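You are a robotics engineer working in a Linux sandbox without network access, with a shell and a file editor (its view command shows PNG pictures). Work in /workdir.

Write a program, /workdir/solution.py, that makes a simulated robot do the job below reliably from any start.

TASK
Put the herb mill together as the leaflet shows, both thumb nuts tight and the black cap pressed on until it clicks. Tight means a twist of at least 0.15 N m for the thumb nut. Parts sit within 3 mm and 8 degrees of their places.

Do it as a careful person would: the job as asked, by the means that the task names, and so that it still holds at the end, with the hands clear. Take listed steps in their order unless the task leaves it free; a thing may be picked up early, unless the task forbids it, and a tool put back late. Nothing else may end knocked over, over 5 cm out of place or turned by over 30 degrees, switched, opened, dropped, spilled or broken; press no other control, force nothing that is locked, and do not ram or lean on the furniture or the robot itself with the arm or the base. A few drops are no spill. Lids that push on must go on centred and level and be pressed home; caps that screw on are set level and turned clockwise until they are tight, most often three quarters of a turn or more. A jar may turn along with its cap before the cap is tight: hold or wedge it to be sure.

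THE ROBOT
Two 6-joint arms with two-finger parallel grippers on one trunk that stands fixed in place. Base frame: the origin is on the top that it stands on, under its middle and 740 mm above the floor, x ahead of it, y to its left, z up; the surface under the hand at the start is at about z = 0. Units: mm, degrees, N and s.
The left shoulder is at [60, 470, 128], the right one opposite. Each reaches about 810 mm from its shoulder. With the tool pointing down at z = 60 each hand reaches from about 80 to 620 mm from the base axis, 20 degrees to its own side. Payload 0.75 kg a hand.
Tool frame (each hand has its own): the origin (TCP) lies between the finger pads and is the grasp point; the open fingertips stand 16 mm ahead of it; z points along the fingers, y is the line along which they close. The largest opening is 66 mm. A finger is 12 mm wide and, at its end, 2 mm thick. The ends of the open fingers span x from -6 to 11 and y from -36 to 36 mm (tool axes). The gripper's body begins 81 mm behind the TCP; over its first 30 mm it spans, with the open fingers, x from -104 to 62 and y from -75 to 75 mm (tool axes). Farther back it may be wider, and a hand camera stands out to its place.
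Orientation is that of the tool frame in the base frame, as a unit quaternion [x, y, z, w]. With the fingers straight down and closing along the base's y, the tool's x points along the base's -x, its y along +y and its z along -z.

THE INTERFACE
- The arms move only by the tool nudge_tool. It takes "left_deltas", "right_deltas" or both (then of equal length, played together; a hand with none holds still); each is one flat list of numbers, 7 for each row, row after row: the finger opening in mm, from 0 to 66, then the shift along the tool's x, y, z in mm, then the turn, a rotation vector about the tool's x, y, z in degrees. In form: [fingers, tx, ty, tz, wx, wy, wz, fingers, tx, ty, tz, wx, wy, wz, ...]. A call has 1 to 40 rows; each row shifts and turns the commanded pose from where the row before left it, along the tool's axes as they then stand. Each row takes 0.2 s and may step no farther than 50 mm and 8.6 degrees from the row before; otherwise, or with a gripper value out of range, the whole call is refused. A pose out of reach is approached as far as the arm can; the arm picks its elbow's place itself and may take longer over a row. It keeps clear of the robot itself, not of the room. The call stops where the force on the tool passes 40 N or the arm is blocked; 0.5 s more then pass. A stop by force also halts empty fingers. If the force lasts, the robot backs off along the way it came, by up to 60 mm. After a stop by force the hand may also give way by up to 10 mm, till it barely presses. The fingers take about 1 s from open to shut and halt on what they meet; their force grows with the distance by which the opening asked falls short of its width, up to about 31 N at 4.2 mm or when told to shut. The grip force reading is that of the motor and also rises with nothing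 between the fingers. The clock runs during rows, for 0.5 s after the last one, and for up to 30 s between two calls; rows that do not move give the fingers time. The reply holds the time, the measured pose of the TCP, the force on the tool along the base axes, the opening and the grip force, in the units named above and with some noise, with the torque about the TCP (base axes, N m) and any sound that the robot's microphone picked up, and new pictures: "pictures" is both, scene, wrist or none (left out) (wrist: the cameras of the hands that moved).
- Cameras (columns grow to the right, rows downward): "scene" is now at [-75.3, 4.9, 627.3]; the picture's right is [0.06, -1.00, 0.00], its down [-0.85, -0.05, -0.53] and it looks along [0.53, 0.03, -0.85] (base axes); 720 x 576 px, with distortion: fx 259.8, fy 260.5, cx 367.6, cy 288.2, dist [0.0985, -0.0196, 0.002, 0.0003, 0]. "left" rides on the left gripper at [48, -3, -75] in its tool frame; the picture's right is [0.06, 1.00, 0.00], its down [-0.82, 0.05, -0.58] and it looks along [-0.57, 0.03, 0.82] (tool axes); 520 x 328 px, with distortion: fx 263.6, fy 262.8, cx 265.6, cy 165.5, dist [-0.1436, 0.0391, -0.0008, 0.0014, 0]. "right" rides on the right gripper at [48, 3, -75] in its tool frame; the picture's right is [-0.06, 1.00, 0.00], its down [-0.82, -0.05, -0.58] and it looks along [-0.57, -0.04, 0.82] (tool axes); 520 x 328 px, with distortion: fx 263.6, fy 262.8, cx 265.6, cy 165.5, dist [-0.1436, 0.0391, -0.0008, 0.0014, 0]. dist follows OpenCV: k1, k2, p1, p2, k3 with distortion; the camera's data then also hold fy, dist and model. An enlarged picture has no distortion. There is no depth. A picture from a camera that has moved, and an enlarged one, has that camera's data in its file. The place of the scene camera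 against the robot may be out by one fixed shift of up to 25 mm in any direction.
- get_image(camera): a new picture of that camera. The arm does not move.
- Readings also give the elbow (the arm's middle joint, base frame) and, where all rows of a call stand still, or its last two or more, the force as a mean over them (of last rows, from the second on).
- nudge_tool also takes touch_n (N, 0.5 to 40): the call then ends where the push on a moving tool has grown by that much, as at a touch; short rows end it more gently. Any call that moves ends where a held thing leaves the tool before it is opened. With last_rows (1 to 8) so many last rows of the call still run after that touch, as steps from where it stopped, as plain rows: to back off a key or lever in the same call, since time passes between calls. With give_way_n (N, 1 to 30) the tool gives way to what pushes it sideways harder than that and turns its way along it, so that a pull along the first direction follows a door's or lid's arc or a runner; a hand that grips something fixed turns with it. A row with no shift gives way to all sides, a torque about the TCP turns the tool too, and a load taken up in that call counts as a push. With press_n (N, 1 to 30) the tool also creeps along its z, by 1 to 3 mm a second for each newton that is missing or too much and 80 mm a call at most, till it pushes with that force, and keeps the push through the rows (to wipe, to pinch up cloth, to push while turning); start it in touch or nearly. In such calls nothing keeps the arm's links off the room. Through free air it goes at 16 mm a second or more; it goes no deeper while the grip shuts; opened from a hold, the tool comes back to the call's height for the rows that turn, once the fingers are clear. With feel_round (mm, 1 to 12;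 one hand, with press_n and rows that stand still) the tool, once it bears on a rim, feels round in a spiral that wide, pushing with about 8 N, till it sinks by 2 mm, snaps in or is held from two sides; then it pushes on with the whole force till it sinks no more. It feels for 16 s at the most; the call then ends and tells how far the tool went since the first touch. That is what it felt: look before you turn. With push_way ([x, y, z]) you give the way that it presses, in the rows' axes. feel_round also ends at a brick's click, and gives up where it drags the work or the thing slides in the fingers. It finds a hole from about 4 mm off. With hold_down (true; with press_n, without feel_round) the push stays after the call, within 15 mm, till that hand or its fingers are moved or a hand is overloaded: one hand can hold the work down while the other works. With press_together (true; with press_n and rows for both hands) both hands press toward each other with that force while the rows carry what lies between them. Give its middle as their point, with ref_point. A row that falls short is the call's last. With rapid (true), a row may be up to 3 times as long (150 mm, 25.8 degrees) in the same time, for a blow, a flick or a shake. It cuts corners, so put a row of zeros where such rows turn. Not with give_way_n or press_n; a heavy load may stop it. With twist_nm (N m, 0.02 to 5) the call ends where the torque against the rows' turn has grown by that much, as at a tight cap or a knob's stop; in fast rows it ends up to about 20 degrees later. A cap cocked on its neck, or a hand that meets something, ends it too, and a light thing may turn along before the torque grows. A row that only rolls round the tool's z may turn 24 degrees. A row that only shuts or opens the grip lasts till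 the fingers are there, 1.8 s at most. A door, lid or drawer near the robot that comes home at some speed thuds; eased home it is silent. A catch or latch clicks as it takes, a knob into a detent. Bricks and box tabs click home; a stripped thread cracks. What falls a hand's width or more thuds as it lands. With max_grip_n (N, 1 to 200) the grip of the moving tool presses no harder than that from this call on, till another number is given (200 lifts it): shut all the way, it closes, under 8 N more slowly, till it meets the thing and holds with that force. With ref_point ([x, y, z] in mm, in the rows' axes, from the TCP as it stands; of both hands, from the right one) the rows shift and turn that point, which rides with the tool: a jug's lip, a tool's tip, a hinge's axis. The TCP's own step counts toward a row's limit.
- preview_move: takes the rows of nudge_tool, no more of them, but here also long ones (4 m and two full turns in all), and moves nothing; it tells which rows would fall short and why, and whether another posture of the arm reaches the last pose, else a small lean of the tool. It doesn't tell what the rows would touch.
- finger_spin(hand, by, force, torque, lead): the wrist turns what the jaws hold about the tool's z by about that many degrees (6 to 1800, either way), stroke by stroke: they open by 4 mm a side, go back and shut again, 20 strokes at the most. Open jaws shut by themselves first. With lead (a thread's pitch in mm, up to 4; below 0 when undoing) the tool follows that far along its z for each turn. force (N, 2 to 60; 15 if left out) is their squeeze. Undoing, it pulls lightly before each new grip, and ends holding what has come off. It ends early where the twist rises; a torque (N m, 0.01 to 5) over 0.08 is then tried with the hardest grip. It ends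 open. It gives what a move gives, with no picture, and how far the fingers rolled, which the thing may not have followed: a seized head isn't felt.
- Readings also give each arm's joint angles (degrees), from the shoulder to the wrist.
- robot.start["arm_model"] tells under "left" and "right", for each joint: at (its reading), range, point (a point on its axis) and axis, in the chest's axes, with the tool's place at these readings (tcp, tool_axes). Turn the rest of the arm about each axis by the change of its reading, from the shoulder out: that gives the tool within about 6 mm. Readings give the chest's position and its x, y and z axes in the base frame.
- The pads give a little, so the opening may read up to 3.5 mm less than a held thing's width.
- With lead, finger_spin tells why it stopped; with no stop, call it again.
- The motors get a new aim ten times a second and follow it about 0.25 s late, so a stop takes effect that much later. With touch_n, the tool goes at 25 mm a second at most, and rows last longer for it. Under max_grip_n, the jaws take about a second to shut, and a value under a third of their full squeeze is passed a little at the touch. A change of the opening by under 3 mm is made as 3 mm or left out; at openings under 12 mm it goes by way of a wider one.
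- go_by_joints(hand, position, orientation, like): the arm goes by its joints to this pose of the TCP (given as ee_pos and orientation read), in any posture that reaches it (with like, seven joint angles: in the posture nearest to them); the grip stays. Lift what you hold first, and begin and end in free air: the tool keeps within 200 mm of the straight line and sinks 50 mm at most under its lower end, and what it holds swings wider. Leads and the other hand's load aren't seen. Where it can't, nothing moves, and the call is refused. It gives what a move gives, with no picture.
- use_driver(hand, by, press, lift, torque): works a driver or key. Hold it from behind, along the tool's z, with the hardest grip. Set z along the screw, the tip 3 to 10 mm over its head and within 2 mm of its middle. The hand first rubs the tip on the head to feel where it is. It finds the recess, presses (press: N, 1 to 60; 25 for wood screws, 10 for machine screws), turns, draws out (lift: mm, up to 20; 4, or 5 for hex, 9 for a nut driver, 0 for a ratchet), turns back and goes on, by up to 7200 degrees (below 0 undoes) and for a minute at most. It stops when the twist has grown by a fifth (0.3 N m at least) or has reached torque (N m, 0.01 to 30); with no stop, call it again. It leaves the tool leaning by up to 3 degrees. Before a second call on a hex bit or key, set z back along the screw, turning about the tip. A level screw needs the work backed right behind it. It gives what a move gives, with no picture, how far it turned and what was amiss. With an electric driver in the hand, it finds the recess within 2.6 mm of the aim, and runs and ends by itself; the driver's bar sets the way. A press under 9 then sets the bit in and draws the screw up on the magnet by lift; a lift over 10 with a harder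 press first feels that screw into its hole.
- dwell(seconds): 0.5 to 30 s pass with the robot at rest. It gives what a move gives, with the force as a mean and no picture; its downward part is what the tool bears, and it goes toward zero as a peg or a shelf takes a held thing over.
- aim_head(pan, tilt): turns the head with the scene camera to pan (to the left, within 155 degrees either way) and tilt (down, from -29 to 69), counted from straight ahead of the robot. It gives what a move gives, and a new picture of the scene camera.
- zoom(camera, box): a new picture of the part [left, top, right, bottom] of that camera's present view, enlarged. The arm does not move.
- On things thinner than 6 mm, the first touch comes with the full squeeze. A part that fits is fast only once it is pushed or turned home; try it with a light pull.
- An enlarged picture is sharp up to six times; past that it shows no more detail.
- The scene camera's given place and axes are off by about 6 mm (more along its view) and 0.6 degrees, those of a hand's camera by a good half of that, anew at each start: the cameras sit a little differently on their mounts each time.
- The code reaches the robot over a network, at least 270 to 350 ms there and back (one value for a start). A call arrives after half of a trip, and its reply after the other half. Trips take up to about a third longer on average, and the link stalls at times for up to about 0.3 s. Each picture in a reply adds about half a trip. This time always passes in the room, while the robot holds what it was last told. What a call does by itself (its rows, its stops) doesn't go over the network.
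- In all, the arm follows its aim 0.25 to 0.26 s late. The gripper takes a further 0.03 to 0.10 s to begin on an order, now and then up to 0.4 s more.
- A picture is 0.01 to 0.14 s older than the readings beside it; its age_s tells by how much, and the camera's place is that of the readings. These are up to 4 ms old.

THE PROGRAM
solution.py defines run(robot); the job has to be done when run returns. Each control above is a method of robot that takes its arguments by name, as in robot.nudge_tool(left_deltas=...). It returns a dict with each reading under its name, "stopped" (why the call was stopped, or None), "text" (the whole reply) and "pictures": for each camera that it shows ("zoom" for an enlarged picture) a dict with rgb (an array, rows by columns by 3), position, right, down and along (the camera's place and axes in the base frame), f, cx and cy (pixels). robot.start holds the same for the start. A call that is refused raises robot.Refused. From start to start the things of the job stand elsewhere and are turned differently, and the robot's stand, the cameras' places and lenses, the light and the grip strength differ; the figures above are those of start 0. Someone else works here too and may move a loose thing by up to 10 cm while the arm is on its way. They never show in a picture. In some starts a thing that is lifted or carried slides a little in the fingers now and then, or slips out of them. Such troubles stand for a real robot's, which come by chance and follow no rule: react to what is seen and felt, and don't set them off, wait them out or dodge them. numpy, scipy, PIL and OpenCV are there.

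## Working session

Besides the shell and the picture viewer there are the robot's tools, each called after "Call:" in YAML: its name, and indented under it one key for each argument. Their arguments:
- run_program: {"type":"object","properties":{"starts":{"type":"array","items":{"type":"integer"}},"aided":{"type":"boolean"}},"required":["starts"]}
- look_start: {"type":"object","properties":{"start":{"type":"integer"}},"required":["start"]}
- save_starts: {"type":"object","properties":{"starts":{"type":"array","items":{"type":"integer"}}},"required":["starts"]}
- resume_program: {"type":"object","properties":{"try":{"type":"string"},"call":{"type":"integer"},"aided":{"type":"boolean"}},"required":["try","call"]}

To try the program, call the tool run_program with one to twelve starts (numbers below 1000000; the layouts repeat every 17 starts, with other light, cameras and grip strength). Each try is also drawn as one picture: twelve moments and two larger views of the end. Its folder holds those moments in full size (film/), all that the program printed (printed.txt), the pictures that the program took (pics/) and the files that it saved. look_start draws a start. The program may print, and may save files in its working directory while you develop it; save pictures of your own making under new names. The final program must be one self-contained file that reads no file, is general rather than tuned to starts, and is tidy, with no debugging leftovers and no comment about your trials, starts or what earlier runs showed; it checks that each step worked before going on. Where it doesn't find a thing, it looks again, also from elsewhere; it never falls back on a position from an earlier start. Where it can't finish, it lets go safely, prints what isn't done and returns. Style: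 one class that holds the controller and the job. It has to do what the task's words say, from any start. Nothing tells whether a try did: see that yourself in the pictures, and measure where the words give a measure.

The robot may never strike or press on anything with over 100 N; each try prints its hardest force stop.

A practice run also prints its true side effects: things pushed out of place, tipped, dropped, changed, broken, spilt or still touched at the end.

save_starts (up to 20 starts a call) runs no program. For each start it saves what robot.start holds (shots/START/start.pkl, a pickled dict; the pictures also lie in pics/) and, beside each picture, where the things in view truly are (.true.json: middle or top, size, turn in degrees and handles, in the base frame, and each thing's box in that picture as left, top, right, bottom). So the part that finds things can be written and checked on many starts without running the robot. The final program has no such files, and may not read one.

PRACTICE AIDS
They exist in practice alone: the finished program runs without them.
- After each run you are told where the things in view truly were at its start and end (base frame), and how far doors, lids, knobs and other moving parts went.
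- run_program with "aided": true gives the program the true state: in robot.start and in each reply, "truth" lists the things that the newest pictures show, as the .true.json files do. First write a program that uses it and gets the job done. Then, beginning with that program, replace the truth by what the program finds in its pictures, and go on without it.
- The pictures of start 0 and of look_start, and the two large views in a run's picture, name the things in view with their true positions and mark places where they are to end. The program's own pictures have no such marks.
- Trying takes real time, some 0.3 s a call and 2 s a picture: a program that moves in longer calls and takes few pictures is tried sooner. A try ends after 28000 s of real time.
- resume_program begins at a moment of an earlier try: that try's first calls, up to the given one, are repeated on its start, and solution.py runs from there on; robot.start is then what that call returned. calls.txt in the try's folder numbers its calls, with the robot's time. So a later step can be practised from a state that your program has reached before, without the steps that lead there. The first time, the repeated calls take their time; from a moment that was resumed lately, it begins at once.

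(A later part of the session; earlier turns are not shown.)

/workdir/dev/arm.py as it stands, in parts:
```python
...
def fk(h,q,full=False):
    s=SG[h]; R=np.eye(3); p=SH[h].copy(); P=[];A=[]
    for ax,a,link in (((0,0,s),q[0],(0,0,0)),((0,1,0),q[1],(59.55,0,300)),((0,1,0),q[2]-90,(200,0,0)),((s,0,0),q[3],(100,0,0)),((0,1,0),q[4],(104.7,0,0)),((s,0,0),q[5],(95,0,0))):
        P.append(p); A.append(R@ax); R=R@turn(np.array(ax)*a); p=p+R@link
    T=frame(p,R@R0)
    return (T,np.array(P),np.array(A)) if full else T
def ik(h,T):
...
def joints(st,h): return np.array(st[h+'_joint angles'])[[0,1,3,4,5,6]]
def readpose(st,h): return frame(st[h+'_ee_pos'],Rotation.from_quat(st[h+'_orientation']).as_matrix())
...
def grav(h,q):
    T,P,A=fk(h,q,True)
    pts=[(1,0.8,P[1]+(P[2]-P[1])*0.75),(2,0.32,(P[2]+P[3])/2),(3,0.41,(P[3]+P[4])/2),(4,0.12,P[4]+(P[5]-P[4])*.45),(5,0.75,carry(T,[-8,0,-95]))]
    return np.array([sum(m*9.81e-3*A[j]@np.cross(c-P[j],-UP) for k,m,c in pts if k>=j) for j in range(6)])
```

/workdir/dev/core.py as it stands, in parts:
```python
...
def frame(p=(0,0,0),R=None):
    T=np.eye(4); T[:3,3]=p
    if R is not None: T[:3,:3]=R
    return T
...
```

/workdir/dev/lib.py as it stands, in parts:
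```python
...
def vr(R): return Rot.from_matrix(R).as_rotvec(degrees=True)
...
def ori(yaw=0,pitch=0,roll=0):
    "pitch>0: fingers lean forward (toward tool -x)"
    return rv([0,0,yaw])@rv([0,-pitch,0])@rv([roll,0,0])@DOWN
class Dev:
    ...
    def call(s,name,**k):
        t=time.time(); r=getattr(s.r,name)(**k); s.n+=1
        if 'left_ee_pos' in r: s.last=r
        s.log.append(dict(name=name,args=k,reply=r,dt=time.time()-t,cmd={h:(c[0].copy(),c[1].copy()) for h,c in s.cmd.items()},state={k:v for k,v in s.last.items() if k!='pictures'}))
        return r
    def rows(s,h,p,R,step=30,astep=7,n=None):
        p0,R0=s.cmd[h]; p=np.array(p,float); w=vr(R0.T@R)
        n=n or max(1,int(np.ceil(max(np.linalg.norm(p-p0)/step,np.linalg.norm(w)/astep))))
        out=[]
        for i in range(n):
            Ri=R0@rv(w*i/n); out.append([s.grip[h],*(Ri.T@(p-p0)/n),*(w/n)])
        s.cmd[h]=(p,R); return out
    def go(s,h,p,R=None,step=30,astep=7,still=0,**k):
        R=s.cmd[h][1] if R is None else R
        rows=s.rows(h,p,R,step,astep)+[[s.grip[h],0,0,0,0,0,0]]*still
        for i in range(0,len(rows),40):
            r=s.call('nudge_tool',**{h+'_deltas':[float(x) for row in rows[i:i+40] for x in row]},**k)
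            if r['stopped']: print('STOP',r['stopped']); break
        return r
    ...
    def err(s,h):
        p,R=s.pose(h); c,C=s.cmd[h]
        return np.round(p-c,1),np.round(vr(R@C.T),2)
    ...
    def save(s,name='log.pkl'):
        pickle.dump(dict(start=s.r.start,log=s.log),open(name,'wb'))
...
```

View /workdir/m.png

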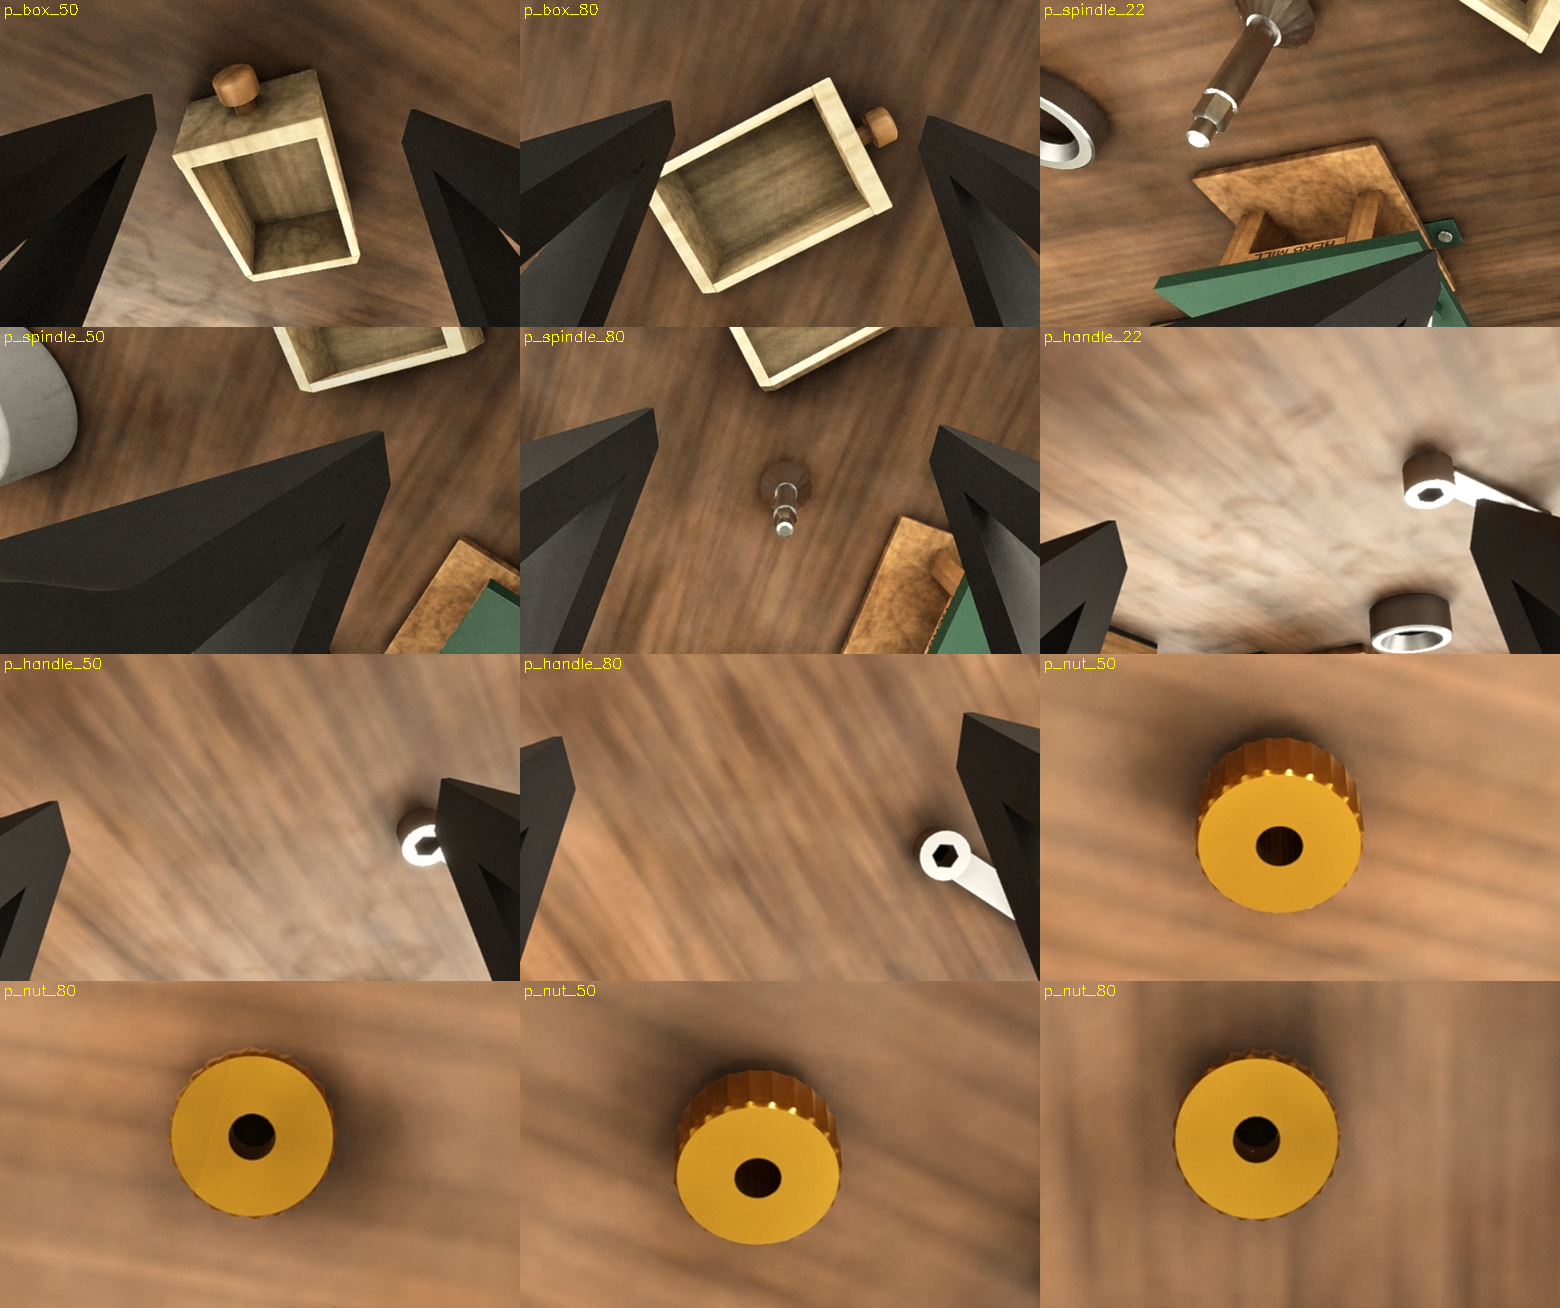

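```bash
cd /workdir/dev; cat > t9.py <<'E'
from arm import *
import pickle
np.set_printoptions(precision=2,suppress=True,linewidth=170)
X=[];Y=[];G=[];S=[]
for run in('007_start0','006_start0','004_start0','004_start2'):
  L=pickle.load(open(f'/workdir/runs/{run}/log.pkl','rb'))['log']
  for h in('left','right'):
    X=[];Y=[];G=[];S=[];qp=None
    for l in L:
        r=l['reply']
        if l['name']!='nudge_tool' or r['stopped'] or 'out of reach' in r['text']: 
            if l['name']=='nudge_tool': break
            continue
        if h+'_deltas' not in l['args']: continue
        q=ik(h,readpose(r,h)); qc=ik(h,frame(*l['cmd'][h]))
        T,P,A=fk(h,q,True); F=np.array(r[h+'_contact_force']); M=np.array(r[h+'_ft_torque'])
        tau=np.array([A[j]@(np.cross((T[:3,3]-P[j])/1e3,F)+M) for j in range(6)])
        X.append(np.radians(qc-q)); Y.append(-tau); G.append(grav(h,q)); S.append(q-qp if qp is not None else q*0); qp=q
    X,Y,G,S=map(np.array,(X,Y,G,S))
    if len(X)<8: continue
    print(run,h,len(X))
    for j in range(6):
        A=np.c_[X[:,j],np.ones(len(X))]; c=np.linalg.lstsq(A,Y[:,j],rcond=None)[0]
        m=np.abs(S[:,j])>1.5; s=np.sign(S[m,j]); B=np.c_[s,G[m,j],s*np.abs(G[m,j]),np.ones(m.sum())]; y=np.degrees(X[m,j])
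        d=np.linalg.solve(B.T@B+np.eye(4)*.02,B.T@y)
        print('  j',j+1,'K,c',c,'res %.3f'%np.std(Y[:,j]-A@c),'| lag: s,g,s|g|,1',d,'res %.2f'%np.std(y-B@d),m.sum(),'g',np.array([G[:,j].min(),G[:,j].max()]))
E
python3 t9.py
```

```text
007_start0 left 59
  j 1 K,c [35.21 -0.04] res 0.212 | lag: s,g,s|g|,1 [0. 0. 0. 0.] res nan 0 g [0. 0.]
  j 2 K,c [-3.06 -0.07] res 0.630 | lag: s,g,s|g|,1 [ 0.01 -0.04  0.08 -0.  ] res 0.05 3 g [7.   7.64]
  j 3 K,c [136.42   0.11] res 0.500 | lag: s,g,s|g|,1 [ 0.69 -0.17 -0.09  0.68] res 0.20 4 g [3.88 4.22]
  j 4 K,c [-15.37   0.01] res 0.087 | lag: s,g,s|g|,1 [0. 0. 0. 0.] res nan 0 g [0.   0.01]
  j 5 K,c [-117.36   -0.39] res 0.557 | lag: s,g,s|g|,1 [ 0.07 -0.19  0.18 -0.13] res 0.08 6 g [0.32 0.34]
  j 6 K,c [5.05 0.  ] res 0.022 | lag: s,g,s|g|,1 [0.22 0.   0.   0.22] res 0.00 1 g [-0.  0.]
006_start0 left 21
  j 1 K,c [1.65 0.01] res 0.164 | lag: s,g,s|g|,1 [ 0.41  0.    0.   -0.28] res 0.69 8 g [0. 0.]
  j 2 K,c [-3.35 -0.09] res 0.373 | lag: s,g,s|g|,1 [ 0.83  0.01 -0.03 -0.09] res 0.62 13 g [3.03 7.24]
  j 3 K,c [37.25  0.29] res 0.965 | lag: s,g,s|g|,1 [-0.45  0.07  0.3  -0.38] res 0.68 13 g [3.21 4.16]
  j 4 K,c [ 8.67 -0.  ] res 0.100 | lag: s,g,s|g|,1 [-0.24 -1.64  0.85  0.21] res 0.17 7 g [-0.16  0.07]
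  j 5 K,c [42.64 -0.05] res 0.635 | lag: s,g,s|g|,1 [ 0.1  -0.32  0.18  0.18] res 0.18 11 g [-0.31  0.28]
  j 6 K,c [0.38 0.  ] res 0.036 | lag: s,g,s|g|,1 [ 1.39  0.06 -0.02  0.96] res 2.91 11 g [-0.  0.]
006_start0 right 11
  j 1 K,c [41.17 -0.27] res 0.139 | lag: s,g,s|g|,1 [-0.16  0.    0.    0.14] res 0.00 2 g [0. 0.]
  j 2 K,c [-24.09   0.07] res 0.196 | lag: s,g,s|g|,1 [0.01 0.09 0.05 0.02] res 0.00 2 g [3.04 4.57]
  j 3 K,c [164.35   0.89] res 0.291 | lag: s,g,s|g|,1 [ 0.02 -0.08  0.1  -0.02] res 0.00 2 g [3.92 4.42]
  j 4 K,c [ 4.49 -0.09] res 0.097 | lag: s,g,s|g|,1 [ 0.51 -0.06  0.06  0.12] res 0.01 2 g [-0.19  0.03]
  j 5 K,c [95.68  0.26] res 0.269 | lag: s,g,s|g|,1 [ 0.39 -0.07  0.1   0.05] res 0.00 2 g [0.05 0.52]
  j 6 K,c [ 4.51 -0.01] res 0.026 | lag: s,g,s|g|,1 [0.75 0.   0.   0.09] res 0.01 2 g [-0.  0.]
numpy/_core/_methods.py:222: RuntimeWarning: Degrees of freedom <= 0 for slice
  ret = _var(a, axis=axis, dtype=dtype, out=out, ddof=ddof,
numpy/_core/_methods.py:180: RuntimeWarning: invalid value encountered in divide
  arrmean = um.true_divide(arrmean, div, out=arrmean,
numpy/_core/_methods.py:214: RuntimeWarning: invalid value encountered in scalar divide
  ret = ret.dtype.type(ret / rcount)
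```

```bash
cd /workdir; cat > solution.py <<'E'
import sys; sys.path.insert(0,'/workdir/dev')
from lib import *
from arm import *
np.set_printoptions(precision=2,suppress=True,linewidth=160)
def run(robot):
    d=Dev(robot); rng=np.random.default_rng(0); H=('left','right')
    def both(qs,still=1,tag='',n=None):
        T={h:fk(h,qs[h]) for h in H}
        n=n or max(1,max(int(np.ceil(max(np.linalg.norm(T[h][:3,3]-d.cmd[h][0])/30,np.linalg.norm(vr(d.cmd[h][1].T@T[h][:3,:3]))/7))) for h in H))
        k={h+'_deltas':[float(x) for row in d.rows(h,T[h][:3,3],T[h][:3,:3],n=n)+[[66,0,0,0,0,0,0]]*still for x in row] for h in H}
        r=d.call('nudge_tool',**k); d.log[-1]['tag']=tag
        if r['stopped'] or 'reach' in r['text']: print(tag,r['text'][-300:])
    for p,yaw,pitch in(((330,150,230),-50,25),((300,300,220),-30,10),((250,130,220),-70,-10)):
        q0={'left':ik('left',frame(p,ori(yaw,pitch))),'right':ik('right',frame(np.array(p)*[1,-1,1],ori(-yaw,pitch)))}
        both(q0,tag='far')
        for i in range(8):
            dq=rng.choice([-1,1],6)*rng.uniform(.8,2,6); both({h:q0[h]+dq for h in H},tag='rand')
        if pitch==25:
            c=np.zeros(6)
            both({h:q0[h]-2 for h in H},tag='pre')
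            for s in [2]+[.1]*10+[-1.]+[-.1]*14+[1.]+[.25]*6:
                c=c+s; both({h:q0[h]-2+c for h in H},tag='step')
            d.call('dwell',seconds=2); d.log[-1]['tag']='dwell'
            for i in range(4):
                both({h:q0[h]-1.5 for h in H},tag='rep-'); both(q0,tag='rep+',n=1+3*(i//2))
    r=d.call('go_by_joints',hand='left',position=[250,140,230],orientation=list(Rot.from_matrix(ori(-70,-10)).as_quat())); print(r['text'][-500:],r['clock'],d.log[-2]['reply']['clock'])
    print(d.last['left_joint angles'],d.last['left_ee_pos'],d.last['left_orientation'])
    d.save()
E
```

```text
(no output)
```

Call:
run_program:
  starts: [0,1,3]

```text
start 0: the program ran to its end; ended at 98 s after 71 calls; force stops 0; side effects: none; picture: runs/008_start0/film.png
truly, at the start (base frame, mm): mill box middle [183.0, 183.0, 19.0], turned 138.0 degrees; burr spindle middle [199.0, 79.0, 58.0], turned 59.0 degrees; burr ring middle [225.0, -64.0, 10.0], turned 167.0 degrees; mill hopper middle [428.0, 297.0, 24.0], turned 131.0 degrees; hopper lid middle [269.0, 396.0, 8.0], turned 68.0 degrees; setting collar middle [192.0, -374.0, 5.0], turned 9.0 degrees; crank handle middle [208.0, -218.0, 17.0], turned 106.0 degrees; thumb nut middle [453.0, -339.0, 7.0], turned -11.0 degrees; thumb nut middle [442.0, -225.0, 7.0], turned -4.0 degrees; spindle cap middle [443.0, -42.0, 8.0], turned 48.0 degrees; spindle rest middle [420.0, -130.0, 11.0], turned -90.0 degrees; leaflet middle [627.0, 25.0, 133.0], turned -91.0 degrees
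truly, at the end (base frame, mm): mill box middle [183.0, 183.0, 19.0], turned 138.0 degrees; burr spindle middle [199.0, 79.0, 58.0], turned 59.0 degrees; burr ring middle [225.0, -64.0, 10.0], turned 167.0 degrees; mill hopper middle [428.0, 297.0, 24.0], turned 131.0 degrees; hopper lid middle [269.0, 396.0, 8.0], turned 68.0 degrees; setting collar middle [192.0, -374.0, 5.0], turned 9.0 degrees; crank handle middle [208.0, -218.0, 17.0], turned 106.0 degrees; thumb nut middle [453.0, -339.0, 7.0], turned -11.0 degrees; thumb nut middle [442.0, -225.0, 7.0], turned -4.0 degrees; spindle cap middle [443.0, -42.0, 8.0], turned 48.0 degrees; spindle rest middle [420.0, -130.0, 11.0], turned -90.0 degrees; leaflet middle [627.0, 25.0, 133.0], turned -91.0 degrees
0, 77.1, -2.0, 102.6, -9.2]
left_elbow: [119.2, 365.0, 409.0]
right_ee_pos: [257.0, -142.9, 217.9]
right_orientation: [-0.556, 0.825, -0.07, -0.075]
right_contact_force: [-0.1, 0.4, -2.5]
right_ft_torque: [0.08, -0.02, 0.08]
right_gripper_width: 65.9
right_finger_force: 0.1
right_joint angles: [60.7, 12.1, 0.0, 77.1, -3.4, 102.2, -7.8]
right_elbow: [118.9, -365.0, 409.1]
chest position: [-0.2, 0.0, 128.0]
chest axes: [[1.0, 0.0, 0.0], [0.0, 1.0, 0.0], [0.0, 0.0, 1.0]]
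head pan, tilt: [3.3, 58.3] 98.2 97.0
[60.7, 11.9, 0.0, 77.1, -2.0, 102.6, -9.2] [251.8, 141.8, 218.7] [0.568, 0.817, 0.059, -0.083]

start 1: the program ran to its end; ended at 96 s after 71 calls; force stops 0; side effects: none; picture: runs/008_start1/film.png
truly, at the start (base frame, mm): mill box middle [135.0, 283.0, 19.0], turned -82.0 degrees; burr spindle middle [440.0, -6.0, 58.0], turned -59.0 degrees; burr ring middle [227.0, 189.0, 10.0], turned -55.0 degrees; mill hopper middle [385.0, 460.0, 24.0], turned 76.0 degrees; hopper lid middle [215.0, 396.0, 8.0], turned 151.0 degrees; setting collar middle [226.0, 59.0, 5.0], turned -54.0 degrees; crank handle middle [455.0, 146.0, 17.0], turned 160.0 degrees; thumb nut middle [244.0, -325.0, 7.0], turned 44.0 degrees; thumb nut middle [498.0, -4.0, 7.0], turned 121.0 degrees; spindle cap middle [300.0, -346.0, 8.0], turned 53.0 degrees
truly, at the end (base frame, mm): mill box middle [135.0, 283.0, 19.0], turned -82.0 degrees; burr spindle middle [440.0, -6.0, 58.0], turned -59.0 degrees; burr ring middle [227.0, 189.0, 10.0], turned -55.0 degrees; mill hopper middle [385.0, 460.0, 24.0], turned 76.0 degrees; hopper lid middle [215.0, 396.0, 8.0], turned 151.0 degrees; setting collar middle [226.0, 59.0, 5.0], turned -54.0 degrees; crank handle middle [455.0, 146.0, 17.0], turned 160.0 degrees; thumb nut middle [244.0, -325.0, 7.0], turned 44.0 degrees; thumb nut middle [498.0, -4.0, 7.0], turned 121.0 degrees; spindle cap middle [300.0, -346.0, 8.0], turned 53.0 degrees; spindle rest middle [420.0, -80.0, 11.0], turned -90.0 degrees; leaflet middle [641.0, 107.0, 133.0], turned -90.0 degrees
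, 77.1, -1.9, 102.6, -9.0]
left_elbow: [118.9, 362.9, 408.0]
right_ee_pos: [256.2, -143.7, 213.3]
right_orientation: [-0.555, 0.824, -0.077, -0.082]
right_contact_force: [-0.6, 0.2, -2.6]
right_ft_torque: [0.02, 0.04, 0.04]
right_gripper_width: 66.0
right_finger_force: 0.0
right_joint angles: [60.9, 12.5, 0.0, 77.4, -3.7, 102.4, -7.5]
right_elbow: [120.0, -362.0, 408.2]
chest position: [-0.0, -0.0, 127.9]
chest axes: [[1.0, 0.0, 0.0], [0.0, 1.0, 0.0], [0.0, 0.0, 1.0]]
head pan, tilt: [7.2, 62.7] 95.6 94.5
[61.0, 12.4, 0.0, 77.1, -1.9, 102.6, -9.0] [250.3, 140.2, 215.5] [0.568, 0.816, 0.061, -0.087]

start 3: the program ran to its end; ended at 98 s after 71 calls; force stops 0; side effects: none; picture: runs/008_start3/film.png
truly, at the start (base frame, mm): mill box middle [208.0, 121.0, 19.0], turned 71.0 degrees; burr spindle middle [486.0, -112.0, 58.0], turned 164.0 degrees; burr ring middle [338.0, -116.0, 10.0], turned -105.0 degrees; mill hopper middle [463.0, 61.0, 24.0], turned 86.0 degrees; hopper lid middle [312.0, 251.0, 8.0], turned 37.0 degrees; setting collar middle [436.0, -292.0, 5.0], turned 113.0 degrees; crank handle middle [336.0, -243.0, 17.0], turned 114.0 degrees; thumb nut middle [273.0, -197.0, 7.0], turned 85.0 degrees; thumb nut middle [248.0, -64.0, 7.0], turned -82.0 degrees; spindle cap middle [224.0, -22.0, 8.0], turned 61.0 degrees; spindle rest middle [420.0, -130.0, 11.0], turned -90.0 degrees; leaflet middle [631.0, -1.0, 133.0], turned -88.0 degrees
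truly, at the end (base frame, mm): mill box middle [208.0, 121.0, 19.0], turned 71.0 degrees; burr spindle middle [486.0, -112.0, 58.0], turned 164.0 degrees; burr ring middle [338.0, -116.0, 10.0], turned -105.0 degrees; mill hopper middle [463.0, 61.0, 24.0], turned 86.0 degrees; hopper lid middle [312.0, 251.0, 8.0], turned 37.0 degrees; setting collar middle [436.0, -292.0, 5.0], turned 113.0 degrees; crank handle middle [336.0, -243.0, 17.0], turned 114.0 degrees; thumb nut middle [273.0, -197.0, 7.0], turned 85.0 degrees; thumb nut middle [248.0, -64.0, 7.0], turned -82.0 degrees; spindle cap middle [224.0, -22.0, 8.0], turned 61.0 degrees; spindle rest middle [420.0, -130.0, 11.0], turned -90.0 degrees; leaflet middle [631.0, -1.0, 133.0], turned -88.0 degrees
.0, 77.1, -1.8, 102.5, -9.2]
left_elbow: [119.0, 364.1, 408.9]
right_ee_pos: [255.1, -142.1, 217.7]
right_orientation: [-0.555, 0.825, -0.07, -0.076]
right_contact_force: [0.1, 1.6, -1.4]
right_ft_torque: [0.08, 0.03, 0.04]
right_gripper_width: 66.0
right_finger_force: 0.0
right_joint angles: [60.9, 12.1, 0.0, 77.1, -3.3, 102.3, -7.4]
right_elbow: [118.9, -364.0, 409.2]
chest position: [-0.0, 0.0, 128.1]
chest axes: [[1.0, 0.0, 0.0], [0.0, 1.0, 0.0], [0.0, 0.0, 1.0]]
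head pan, tilt: [-0.9, 55.8] 97.7 96.7
[60.9, 12.1, 0.0, 77.1, -1.8, 102.5, -9.2] [250.7, 140.8, 217.2] [0.569, 0.816, 0.059, -0.085]
```

```bash
cd /workdir/dev; cat > t9.py <<'E'
from arm import *
import pickle
np.set_printoptions(precision=2,suppress=True,linewidth=190)
for run in('008_start0','008_start1','008_start3'):
  L=pickle.load(open(f'/workdir/runs/{run}/log.pkl','rb'))['log'][:-1]
  for h in('left','right'):
    Q=np.array([ik(h,readpose(l['reply'],h)) for l in L]); C=np.array([ik(h,frame(*l['cmd'][h])) for l in L]); tag=np.array([l['tag'] for l in L])
    G=np.array([grav(h,q) for q in Q]); S=np.diff(Q,axis=0,prepend=Q[:1]); lag=C-Q
    print(run,h)
    for j in range(6):
        m=(np.abs(S[:,j])>.25)&np.isin(tag,('rand','far')); s=np.sign(S[m,j]); B=np.c_[np.ones(m.sum()),G[m,j],s,s*np.abs(G[m,j])]; y=lag[m,j]
        d=np.linalg.solve(B.T@B+np.diag([.001,.05,.001,.05]),B.T@y)
        print('  j',j+1,'1,g,s,s|g|',np.round(d,3),'res %.3f'%np.std(y-B@d),m.sum(),'g',np.array([G[:,j].min(),G[:,j].max()]),'rep',lag[tag=='rep+',j],lag[tag=='rep-',j])
    if run=='008_start0' and h=='left' or run=='008_start1' and h=='right':
        print(lag[np.isin(tag,('step','dwell'))].T)
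E
python3 t9.py
```

```text
008_start0 left
  j 1 1,g,s,s|g| [0.15 0.   0.21 0.  ] res 0.246 20 g [0. 0.] rep [-0.09  0.04  0.04  0.25] [-0.32 -0.27 -0.42 -0.35]
  j 2 1,g,s,s|g| [ 0.75 -0.12  0.16  0.07] res 0.118 20 g [3.04 6.58] rep [0.64 0.55 0.51 0.83] [-0.38 -0.4  -0.37 -0.29]
  j 3 1,g,s,s|g| [-0.29 -0.04  0.93 -0.11] res 0.182 18 g [3.73 4.34] rep [ 0.37  0.38  0.21 -0.55] [-0.64 -0.68 -0.76 -1.18]
  j 4 1,g,s,s|g| [-0.    0.8   0.15 -0.21] res 0.344 21 g [-0.02  0.05] rep [0.39 0.14 0.34 0.23] [-0.26  0.04 -0.06 -0.07]
  j 5 1,g,s,s|g| [ 0.26 -0.1   0.05  0.31] res 0.287 22 g [-0.15  0.46] rep [0.11 0.02 0.05 0.73] [-0.16 -0.25 -0.37  0.35]
  j 6 1,g,s,s|g| [0.02 0.03 0.19 0.01] res 0.227 21 g [-0.  0.] rep [-0.17 -0.13 -0.29 -0.05] [-0.24 -0.17 -0.45 -0.34]
[[ 0.07  0.13  0.17  0.24  0.35  0.34  0.41  0.33  0.44  0.27  0.44 -0.5  -0.31 -0.39 -0.3  -0.3  -0.3  -0.21 -0.2  -0.05 -0.05 -0.11 -0.07 -0.09 -0.14 -0.19  0.53  0.29  0.25  0.17  0.18
   0.45  0.36  0.25]
 [ 0.77  0.54  0.74  0.74  0.75  0.74  0.77  0.72  0.71  0.69  0.72 -0.22 -0.29 -0.34 -0.35 -0.35 -0.44 -0.4  -0.57 -0.54 -0.55 -0.32 -0.42 -0.39 -0.49 -0.34  0.64  0.73  0.63  0.7   0.62
   0.85  0.66  0.58]
 [-0.06  0.03 -0.33 -0.14 -0.15 -0.16 -0.08 -0.21  0.01  0.01  0.01 -0.74 -0.73 -0.74 -0.71 -0.71 -0.61 -0.73 -0.65 -0.68 -0.75 -0.7  -0.7  -0.67 -0.69 -0.61 -0.03 -0.15 -0.09 -0.1  -0.07
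  -0.27 -0.31 -0.38]
 [ 0.41  0.04  0.16 -0.05 -0.03 -0.26 -0.08 -0.07 -0.05  0.13  0.09  0.12 -0.09  0.01 -0.13 -0.09 -0.19  0.04 -0.19  0.12 -0.13 -0.18 -0.29 -0.39 -0.32 -0.09 -0.16  0.12  0.14  0.2   0.24
  -0.28  0.02  0.18]
 [ 0.25 -0.11  0.35  0.09  0.18  0.28  0.32  0.06 -0.06  0.14  0.21 -0.02 -0.17  0.01 -0.11  0.04 -0.16  0.21 -0.12  0.06 -0.03  0.4   0.05  0.16  0.05  0.02  0.45  0.42  0.35  0.29  0.1
   0.4   0.37  0.48]
 [-0.17 -0.19 -0.16  0.   -0.02  0.02  0.07  0.33  0.31  0.07  0.28 -0.7  -0.38 -0.46 -0.1  -0.05 -0.05  0.    0.15  0.02  0.17  0.08  0.13  0.27  0.06 -0.03  0.64  0.29  0.11 -0.01 -0.15
   0.2   0.1  -0.05]]
008_start0 right
  j 1 1,g,s,s|g| [0.26 0.   0.12 0.  ] res 0.295 22 g [0. 0.] rep [0.1  0.16 0.49 0.36] [-0.21 -0.23  0.08  0.26]
  j 2 1,g,s,s|g| [ 0.85 -0.11 -0.2   0.15] res 0.185 19 g [3.01 6.51] rep [1.02 0.91 0.86 0.73] [-0.19  0.2  -0.35 -0.14]
  j 3 1,g,s,s|g| [-0.88  0.09 -0.5   0.24] res 0.250 18 g [3.74 4.34] rep [-0.38 -0.23 -0.11  0.02] [-0.87 -1.52 -0.78 -1.02]
  j 4 1,g,s,s|g| [-0.05  1.27  0.15 -0.65] res 0.409 22 g [-0.02  0.05] rep [-0.05  0.06 -0.06  0.16] [-0.15 -0.14 -0.4  -0.46]
  j 5 1,g,s,s|g| [ 0.3  -0.4   0.09  0.11] res 0.201 22 g [-0.14  0.46] rep [0.62 0.39 0.42 0.37] [-0.06  0.2  -0.22 -0.05]
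  j 6 1,g,s,s|g| [0.21 0.15 0.45 0.03] res 0.377 20 g [-0.  0.] rep [0.14 0.32 0.7  0.34] [-0.16 -0.2   0.14  0.39]
008_start1 left
  j 1 1,g,s,s|g| [-0.02  0.    0.36  0.  ] res 0.356 20 g [0. 0.] rep [ 0.24  0.15  0.1  -0.03] [-0.65 -0.57 -0.46 -0.45]
  j 2 1,g,s,s|g| [ 0.55 -0.18  0.1   0.09] res 0.085 19 g [3.08 6.63] rep [ 0.05  0.    0.06 -0.02] [-0.94 -0.68 -0.91 -0.96]
  j 3 1,g,s,s|g| [ 0.1  -0.11  0.73 -0.06] res 0.144 18 g [3.72 4.33] rep [0.26 0.18 0.04 0.09] [-0.65 -1.19 -0.87 -0.77]
  j 4 1,g,s,s|g| [ 0.69  0.68  0.14 -0.34] res 0.218 21 g [-0.01  0.06] rep [0.64 1.01 0.84 1.  ] [0.8  0.68 0.65 0.45]
  j 5 1,g,s,s|g| [-0.07 -0.09  0.21 -0.15] res 0.222 23 g [-0.15  0.45] rep [-0.01 -0.04  0.04 -0.23] [-0.41  0.07 -0.15 -0.36]
  j 6 1,g,s,s|g| [-0.19  0.01  0.19  0.01] res 0.241 21 g [-0.  0.] rep [ 0.13  0.05 -0.32 -0.39] [-0.35 -0.62 -0.34 -0.42]
008_start1 right
  j 1 1,g,s,s|g| [-0.12  0.    0.24  0.  ] res 0.342 21 g [0. 0.] rep [-0.02 -0.19  0.    0.05] [-0.33 -0.33 -0.36 -0.53]
  j 2 1,g,s,s|g| [ 0.13 -0.1   0.13  0.06] res 0.105 19 g [3.1  6.61] rep [-0.12 -0.02 -0.06  0.04] [-0.94 -0.99 -0.95 -0.95]
  j 3 1,g,s,s|g| [-2.4   0.47  1.31 -0.23] res 0.201 16 g [3.72 4.33] rep [-0.04  0.17  0.19  0.09] [-0.72 -0.72 -0.74 -0.83]
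  j 4 1,g,s,s|g| [0.79 0.09 0.09 0.04] res 0.207 22 g [-0.01  0.06] rep [1.02 1.21 1.06 0.98] [0.77 0.68 0.53 0.66]
  j 5 1,g,s,s|g| [ 0.07 -0.24  0.29 -0.44] res 0.210 22 g [-0.16  0.45] rep [-0.06 -0.17 -0.25 -0.1 ] [-0.48 -0.38 -0.45 -0.38]
  j 6 1,g,s,s|g| [-0.18 -0.03  0.33 -0.01] res 0.230 22 g [-0.  0.] rep [-0.02 -0.25 -0.01  0.06] [-0.28 -0.36 -0.35 -0.72]
[[-0.17  0.01  0.04 -0.21 -0.2  -0.08 -0.12 -0.09 -0.09 -0.14 -0.1  -0.41 -0.52 -0.61 -0.74 -0.45 -0.62 -0.54 -0.45 -0.49 -0.55 -0.45 -0.5  -0.66 -0.55 -0.68 -0.34 -0.1   0.05 -0.05 -0.02
  -0.16 -0.01 -0.01]
 [-0.03  0.09  0.18  0.01 -0.13 -0.08 -0.06  0.03  0.05  0.09  0.02 -0.98 -1.1  -1.04 -1.1  -1.24 -1.   -0.93 -1.03 -0.85 -0.9  -0.95 -0.85 -0.94 -1.03 -1.09 -0.07  0.09  0.08  0.03  0.18
   0.14  0.21  0.22]
 [ 0.03 -0.07 -0.23 -0.27 -0.01 -0.   -0.01 -0.21 -0.23 -0.23 -0.12 -0.63 -0.56 -0.67 -0.76 -0.33 -0.41 -0.66 -0.62 -0.71 -0.78 -0.68 -0.7  -0.68 -0.38 -0.43  0.01 -0.04 -0.07  0.04 -0.12
  -0.14 -0.24 -0.34]
 [ 1.06  0.79  0.76  0.97  1.    1.04  1.01  1.07  1.08  1.13  1.08  0.6   0.67  1.04  1.01  0.65  0.8   0.72  0.51  0.75  0.74  0.61  0.94  0.97  0.94  0.9   1.39  0.94  0.77  0.91  0.83
   1.22  0.92  0.86]
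 [-0.06  0.09  0.16  0.03 -0.38 -0.24 -0.26 -0.07 -0.23  0.07  0.   -0.15 -0.34 -0.17 -0.21 -0.63 -0.16 -0.07 -0.29  0.06 -0.17 -0.4  -0.32 -0.34 -0.54 -0.6  -0.03  0.01  0.1  -0.    0.18
   0.11  0.24  0.23]
 [-0.29 -0.05  0.02 -0.21 -0.39 -0.24 -0.14 -0.26 -0.12 -0.16 -0.02 -0.44 -0.6  -0.68 -0.83 -0.41 -0.71 -0.64 -0.47 -0.56 -0.64 -0.63 -0.6  -0.8  -0.81 -0.9  -0.56 -0.18 -0.01 -0.02  0.05
  -0.17  0.04  0.06]]
008_start3 left
  j 1 1,g,s,s|g| [0.14 0.   0.12 0.  ] res 0.311 20 g [0. 0.] rep [0.08 0.04 0.49 0.42] [-0.04 -0.13  0.03  0.17]
  j 2 1,g,s,s|g| [ 1.   -0.15  0.32  0.04] res 0.133 19 g [3.05 6.59] rep [0.98 0.49 0.76 0.5 ] [-0.03 -0.1  -0.37 -0.2 ]
  j 3 1,g,s,s|g| [ 1.15 -0.44  0.58 -0.03] res 0.207 18 g [3.74 4.34] rep [-0.43 -0.02 -0.14 -0.04] [-1.38 -1.42 -1.09 -1.12]
  j 4 1,g,s,s|g| [ 0.01  1.04  0.15 -0.48] res 0.402 21 g [-0.02  0.05] rep [-0.13  0.21 -0.02  0.01] [-0.37 -0.28 -0.44 -0.6 ]
  j 5 1,g,s,s|g| [ 0.41 -0.27  0.3  -0.59] res 0.218 22 g [-0.14  0.46] rep [0.52 0.69 0.55 0.34] [0.39 0.46 0.29 0.17]
  j 6 1,g,s,s|g| [0.04 0.13 0.28 0.01] res 0.389 22 g [-0.  0.] rep [0.04 0.01 0.53 0.29] [-0.31 -0.16  0.15  0.18]
008_start3 right
  j 1 1,g,s,s|g| [0.1  0.   0.23 0.  ] res 0.254 19 g [0. 0.] rep [0.21 0.17 0.15 0.4 ] [-0.08 -0.47 -0.38 -0.23]
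  j 2 1,g,s,s|g| [ 1.15 -0.19  0.09  0.07] res 0.127 20 g [3.01 6.58] rep [0.66 0.54 0.57 0.63] [ 0.05 -0.36 -0.3  -0.45]
  j 3 1,g,s,s|g| [ 0.1  -0.14 -0.28  0.17] res 0.241 17 g [3.73 4.34] rep [-0.13  0.25  0.3  -0.01] [-1.45 -0.96 -0.68 -0.52]
  j 4 1,g,s,s|g| [-0.07  0.92  0.16 -0.45] res 0.370 23 g [-0.02  0.05] rep [0.32 0.34 0.25 0.1 ] [-0.21  0.29 -0.29 -0.23]
  j 5 1,g,s,s|g| [ 0.34 -0.3   0.1   0.02] res 0.286 23 g [-0.15  0.46] rep [ 0.17 -0.09  0.13  0.29] [ 0.4   0.2  -0.06 -0.37]
  j 6 1,g,s,s|g| [ 0.12  0.04  0.29 -0.01] res 0.282 22 g [-0.  0.] rep [ 0.1   0.05 -0.05  0.14] [ 0.12 -0.56 -0.3  -0.21]
```

```bash
cd /workdir/dev; cat > t10.py <<'E'
from arm import *
import pickle
np.set_printoptions(precision=2,suppress=True,linewidth=220)
L=pickle.load(open(f'/workdir/runs/007_start0/log.pkl','rb'))['log'][2:]
h='right'
P=np.array([l['reply'][h+'_ee_pos'] for l in L]); print(P.std(0),P[:12].T)
print(np.array([l['reply'][h+'_orientation'] for l in L]).std(0)*1000)
J=np.array([joints(l['reply'],h) for l in L]); print(J.std(0))
Q=np.array([ik(h,readpose(l['reply'],h)) for l in L]); print(Q.std(0),(Q-J).mean(0))
for run,h in(('008_start0','left'),('008_start1','right')):
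    L=pickle.load(open(f'/workdir/runs/{run}/log.pkl','rb'))['log'][:-1]
    J=np.array([joints(l['reply'],h) for l in L]); C=np.array([ik(h,frame(*l['cmd'][h])) for l in L]); tag=np.array([l['tag'] for l in L])
    print((C-J)[np.isin(tag,('step','dwell'))].T)
    print((C-J)[np.isin(tag,('rep+','rep-'))].T)
print(L[30]['reply']['text'])
E
python3 t10.py
```

```text
[0.32 0.62 0.16] [[ 279.4  279.3  279.3  279.2  279.1  279.3  279.2  279.2  279.1  279.1  279.   279. ]
 [-328.5 -328.6 -328.7 -328.8 -328.9 -329.2 -329.2 -329.3 -329.4 -329.5 -329.5 -329.6]
 [ 249.2  249.1  249.1  249.   248.9  249.2  249.1  249.1  249.1  249.   249.   249. ]]
[0.   0.   0.   0.41]
[0.07 0.12 0.09 0.   0.05 0.08]
[0.08 0.11 0.08 0.03 0.04 0.08] [ 0.02 -0.05  0.03 -0.05 -0.08  0.02]
[[ 0.    0.1   0.2   0.3   0.3   0.3   0.4   0.4   0.4   0.3   0.4  -0.5  -0.3  -0.4  -0.3  -0.3  -0.3  -0.2  -0.3  -0.1  -0.1  -0.1   0.   -0.1  -0.1  -0.2   0.5   0.35  0.3   0.15  0.2   0.45  0.3   0.3 ]
 [ 0.75  0.55  0.65  0.75  0.75  0.65  0.75  0.55  0.65  0.65  0.75 -0.25 -0.35 -0.35 -0.35 -0.35 -0.45 -0.45 -0.55 -0.55 -0.55 -0.35 -0.45 -0.35 -0.45 -0.35  0.65  0.7   0.65  0.7   0.65  0.8   0.65  0.55]
 [-0.06 -0.06 -0.16 -0.16 -0.16 -0.06 -0.06 -0.06  0.04  0.04 -0.06 -0.76 -0.66 -0.76 -0.66 -0.66 -0.66 -0.66 -0.76 -0.66 -0.66 -0.66 -0.66 -0.66 -0.76 -0.66 -0.06 -0.11 -0.16 -0.01 -0.06 -0.21 -0.26 -0.26]
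 [ 0.49 -0.01  0.09 -0.11 -0.11 -0.31 -0.21 -0.11 -0.01  0.09  0.19  0.09 -0.11  0.09 -0.11 -0.11 -0.21  0.09 -0.11  0.09 -0.11 -0.21 -0.41 -0.31 -0.41 -0.11 -0.21  0.04  0.09  0.24  0.19 -0.36  0.19  0.19]
 [ 0.11 -0.09  0.21  0.01  0.11  0.11  0.31 -0.09  0.01  0.11  0.21  0.01 -0.29 -0.09 -0.19  0.01 -0.19  0.01 -0.09  0.01 -0.19  0.21  0.01  0.11  0.01  0.01  0.51  0.36  0.41  0.16  0.01  0.26  0.31  0.31]
 [-0.22 -0.12 -0.12  0.08  0.08  0.08  0.18  0.28  0.38  0.18  0.18 -0.62 -0.32 -0.42 -0.12  0.08  0.08 -0.02 -0.02  0.08  0.18  0.08  0.28  0.18  0.28  0.08  0.68  0.33  0.18 -0.07 -0.12  0.23  0.08 -0.02]]
[[-0.3  -0.1  -0.3   0.   -0.4   0.   -0.3   0.2 ]
 [-0.35  0.65 -0.45  0.55 -0.35  0.55 -0.35  0.75]
 [-0.76  0.44 -0.66  0.34 -0.86  0.24 -1.16 -0.46]
 [-0.21  0.49  0.09  0.19 -0.01  0.39 -0.01  0.29]
 [-0.09  0.01 -0.29  0.01 -0.29  0.11  0.21  0.61]
 [-0.22 -0.12 -0.22 -0.12 -0.42 -0.32 -0.32 -0.02]]
[[-0.1   0.    0.   -0.2  -0.2  -0.1  -0.1  -0.1  -0.1  -0.1  -0.1  -0.4  -0.5  -0.6  -0.7  -0.5  -0.6  -0.5  -0.4  -0.5  -0.6  -0.5  -0.6  -0.7  -0.5  -0.6  -0.3  -0.15  0.1  -0.05  0.   -0.05  0.    0.  ]
 [ 0.05  0.05  0.15 -0.05 -0.15 -0.05 -0.05  0.05  0.05  0.05 -0.05 -1.05 -1.05 -1.05 -1.15 -1.15 -0.95 -0.95 -0.95 -0.85 -0.85 -0.95 -0.85 -0.95 -1.05 -1.15 -0.05  0.1   0.05 -0.    0.15  0.1   0.15  0.15]
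 [ 0.04 -0.06 -0.26 -0.16 -0.06 -0.06  0.04 -0.26 -0.16 -0.16 -0.06 -0.56 -0.56 -0.66 -0.66 -0.46 -0.46 -0.56 -0.66 -0.76 -0.76 -0.66 -0.66 -0.66 -0.36 -0.36  0.04 -0.01 -0.06  0.09 -0.06 -0.01 -0.16 -0.26]
 [ 0.89  0.89  0.79  0.99  0.89  0.99  0.99  1.09  0.99  1.09  1.09  0.59  0.59  0.99  0.89  0.79  0.69  0.59  0.49  0.79  0.69  0.69  1.09  0.99  0.89  0.79  1.29  1.04  0.69  1.04  0.79  1.04  0.89  0.89]
 [-0.09  0.01  0.11 -0.19 -0.39 -0.19 -0.29 -0.09 -0.39 -0.09 -0.09 -0.29 -0.39 -0.19 -0.29 -0.59 -0.09 -0.19 -0.29  0.01 -0.29 -0.49 -0.39 -0.49 -0.59 -0.69 -0.09 -0.14  0.11 -0.14  0.11 -0.14  0.11  0.11]
 [-0.12 -0.12 -0.02 -0.22 -0.22 -0.12 -0.12 -0.12 -0.12 -0.12 -0.02 -0.42 -0.52 -0.62 -0.72 -0.52 -0.62 -0.52 -0.52 -0.62 -0.62 -0.52 -0.62 -0.72 -0.62 -0.72 -0.32 -0.17  0.08 -0.07  0.08  0.03  0.18  0.18]]
[[-0.4   0.   -0.3  -0.2  -0.4   0.   -0.5   0.  ]
 [-0.95 -0.05 -1.05 -0.05 -1.05 -0.05 -0.95  0.05]
 [-0.76 -0.06 -0.66  0.14 -0.56  0.14 -0.76  0.14]
 [ 0.79  0.99  0.59  1.19  0.59  0.99  0.69  0.99]
 [-0.39 -0.09 -0.49 -0.19 -0.59 -0.29 -0.49 -0.09]
 [-0.22 -0.02 -0.32 -0.12 -0.32  0.08 -0.62  0.08]]
clock: 40.6
left_ee_pos: [337.6, 151.3, 234.2]
left_orientation: [0.417, 0.88, -0.084, 0.212]
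left_contact_force: [0.2, -1.6, -1.8]
left_ft_torque: [-0.05, 0.03, 0.05]
left_gripper_width: 66.0
left_finger_force: 0.1
left_joint angles: [49.5, -4.7, 0.0, 98.3, -1.3, 60.2, -0.9]
left_elbow: [82.9, 444.1, 432.0]
right_ee_pos: [337.5, -152.8, 232.0]
right_orientation: [-0.415, 0.882, 0.081, 0.209]
right_contact_force: [0.0, -0.1, -2.4]
right_ft_torque: [0.07, -0.01, -0.09]
right_gripper_width: 66.0
right_finger_force: 0.1
right_joint angles: [49.5, -4.7, 0.0, 98.5, -1.5, 60.4, -0.5]
right_elbow: [83.0, -443.2, 431.9]
left joints allow a turn about the tool's z of: [170.0, -170.0]
right joints allow a turn about the tool's z of: [170.0, -170.0]
chest position: [-0.0, -0.0, 127.9]
chest axes: [[1.0, 0.0, 0.0], [0.0, 1.0, 0.0], [0.0, 0.0, 1.0]]
head pan, tilt: [7.2, 62.7]
```

```bash
cd /workdir; cat > solution.py <<'E'
import sys; sys.path.insert(0,'/workdir/dev')
from lib import *
from arm import *
np.set_printoptions(precision=1,suppress=True,linewidth=200)
def run(robot):
    d=Dev(robot); h='left'; P=np.array([330,120,200.]); R=ori(-55,20); out=open('out.txt','w')
    d.go(h,P+[0,0,20],R); d.go(h,P)
    def series(name,f,n):
        E=[];J=[]
        for i in range(n): f(i); E.append(np.r_[d.err(h)]); J.append(joints(d.last,h))
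        print(name,'\n',np.array(E).T,'\n',(np.array(J)-J[0]).T,file=out)
    series('zero1',lambda i:d.go(h,P),12)
    series('zero10',lambda i:d.go(h,P,still=10),8)
    series('tiny',lambda i:d.go(h,P+[0,0,.02*(i%2)]),12)
    def cyc(i,**k): d.go(h,P+[0,0,25]); d.go(h,P,**k)
    series('cycle',cyc,12)
    series('cycle slow',lambda i:cyc(i,step=3,still=2),8)
    series('dwell',lambda i:d.call('dwell',seconds=1),6)
    series('joints',lambda i:d.call('go_by_joints',hand=h,position=list(P),orientation=list(Rot.from_matrix(R).as_quat())),8)
    out.close()
E
```

```text
(no output)
```

Call:
run_program:
  starts: [0]

```text
start 0: the program ran to its end; ended at 131 s after 88 calls; force stops 0; side effects: none; picture: runs/009_start0/film.png
truly, at the start (base frame, mm): mill box middle [183.0, 183.0, 19.0], turned 138.0 degrees; burr spindle middle [199.0, 79.0, 58.0], turned 59.0 degrees; burr ring middle [225.0, -64.0, 10.0], turned 167.0 degrees; mill hopper middle [428.0, 297.0, 24.0], turned 131.0 degrees; hopper lid middle [269.0, 396.0, 8.0], turned 68.0 degrees; setting collar middle [192.0, -374.0, 5.0], turned 9.0 degrees; crank handle middle [208.0, -218.0, 17.0], turned 106.0 degrees; thumb nut middle [453.0, -339.0, 7.0], turned -11.0 degrees; thumb nut middle [442.0, -225.0, 7.0], turned -4.0 degrees; spindle cap middle [443.0, -42.0, 8.0], turned 48.0 degrees; spindle rest middle [420.0, -130.0, 11.0], turned -90.0 degrees; leaflet middle [627.0, 25.0, 133.0], turned -91.0 degrees
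truly, at the end (base frame, mm): mill box middle [183.0, 183.0, 19.0], turned 138.0 degrees; burr spindle middle [199.0, 79.0, 58.0], turned 59.0 degrees; burr ring middle [225.0, -64.0, 10.0], turned 167.0 degrees; mill hopper middle [428.0, 297.0, 24.0], turned 131.0 degrees; hopper lid middle [269.0, 396.0, 8.0], turned 68.0 degrees; setting collar middle [192.0, -374.0, 5.0], turned 9.0 degrees; crank handle middle [208.0, -218.0, 17.0], turned 106.0 degrees; thumb nut middle [453.0, -339.0, 7.0], turned -11.0 degrees; thumb nut middle [442.0, -225.0, 7.0], turned -4.0 degrees; spindle cap middle [443.0, -42.0, 8.0], turned 48.0 degrees; spindle rest middle [420.0, -130.0, 11.0], turned -90.0 degrees; leaflet middle [627.0, 25.0, 133.0], turned -91.0 degrees
```

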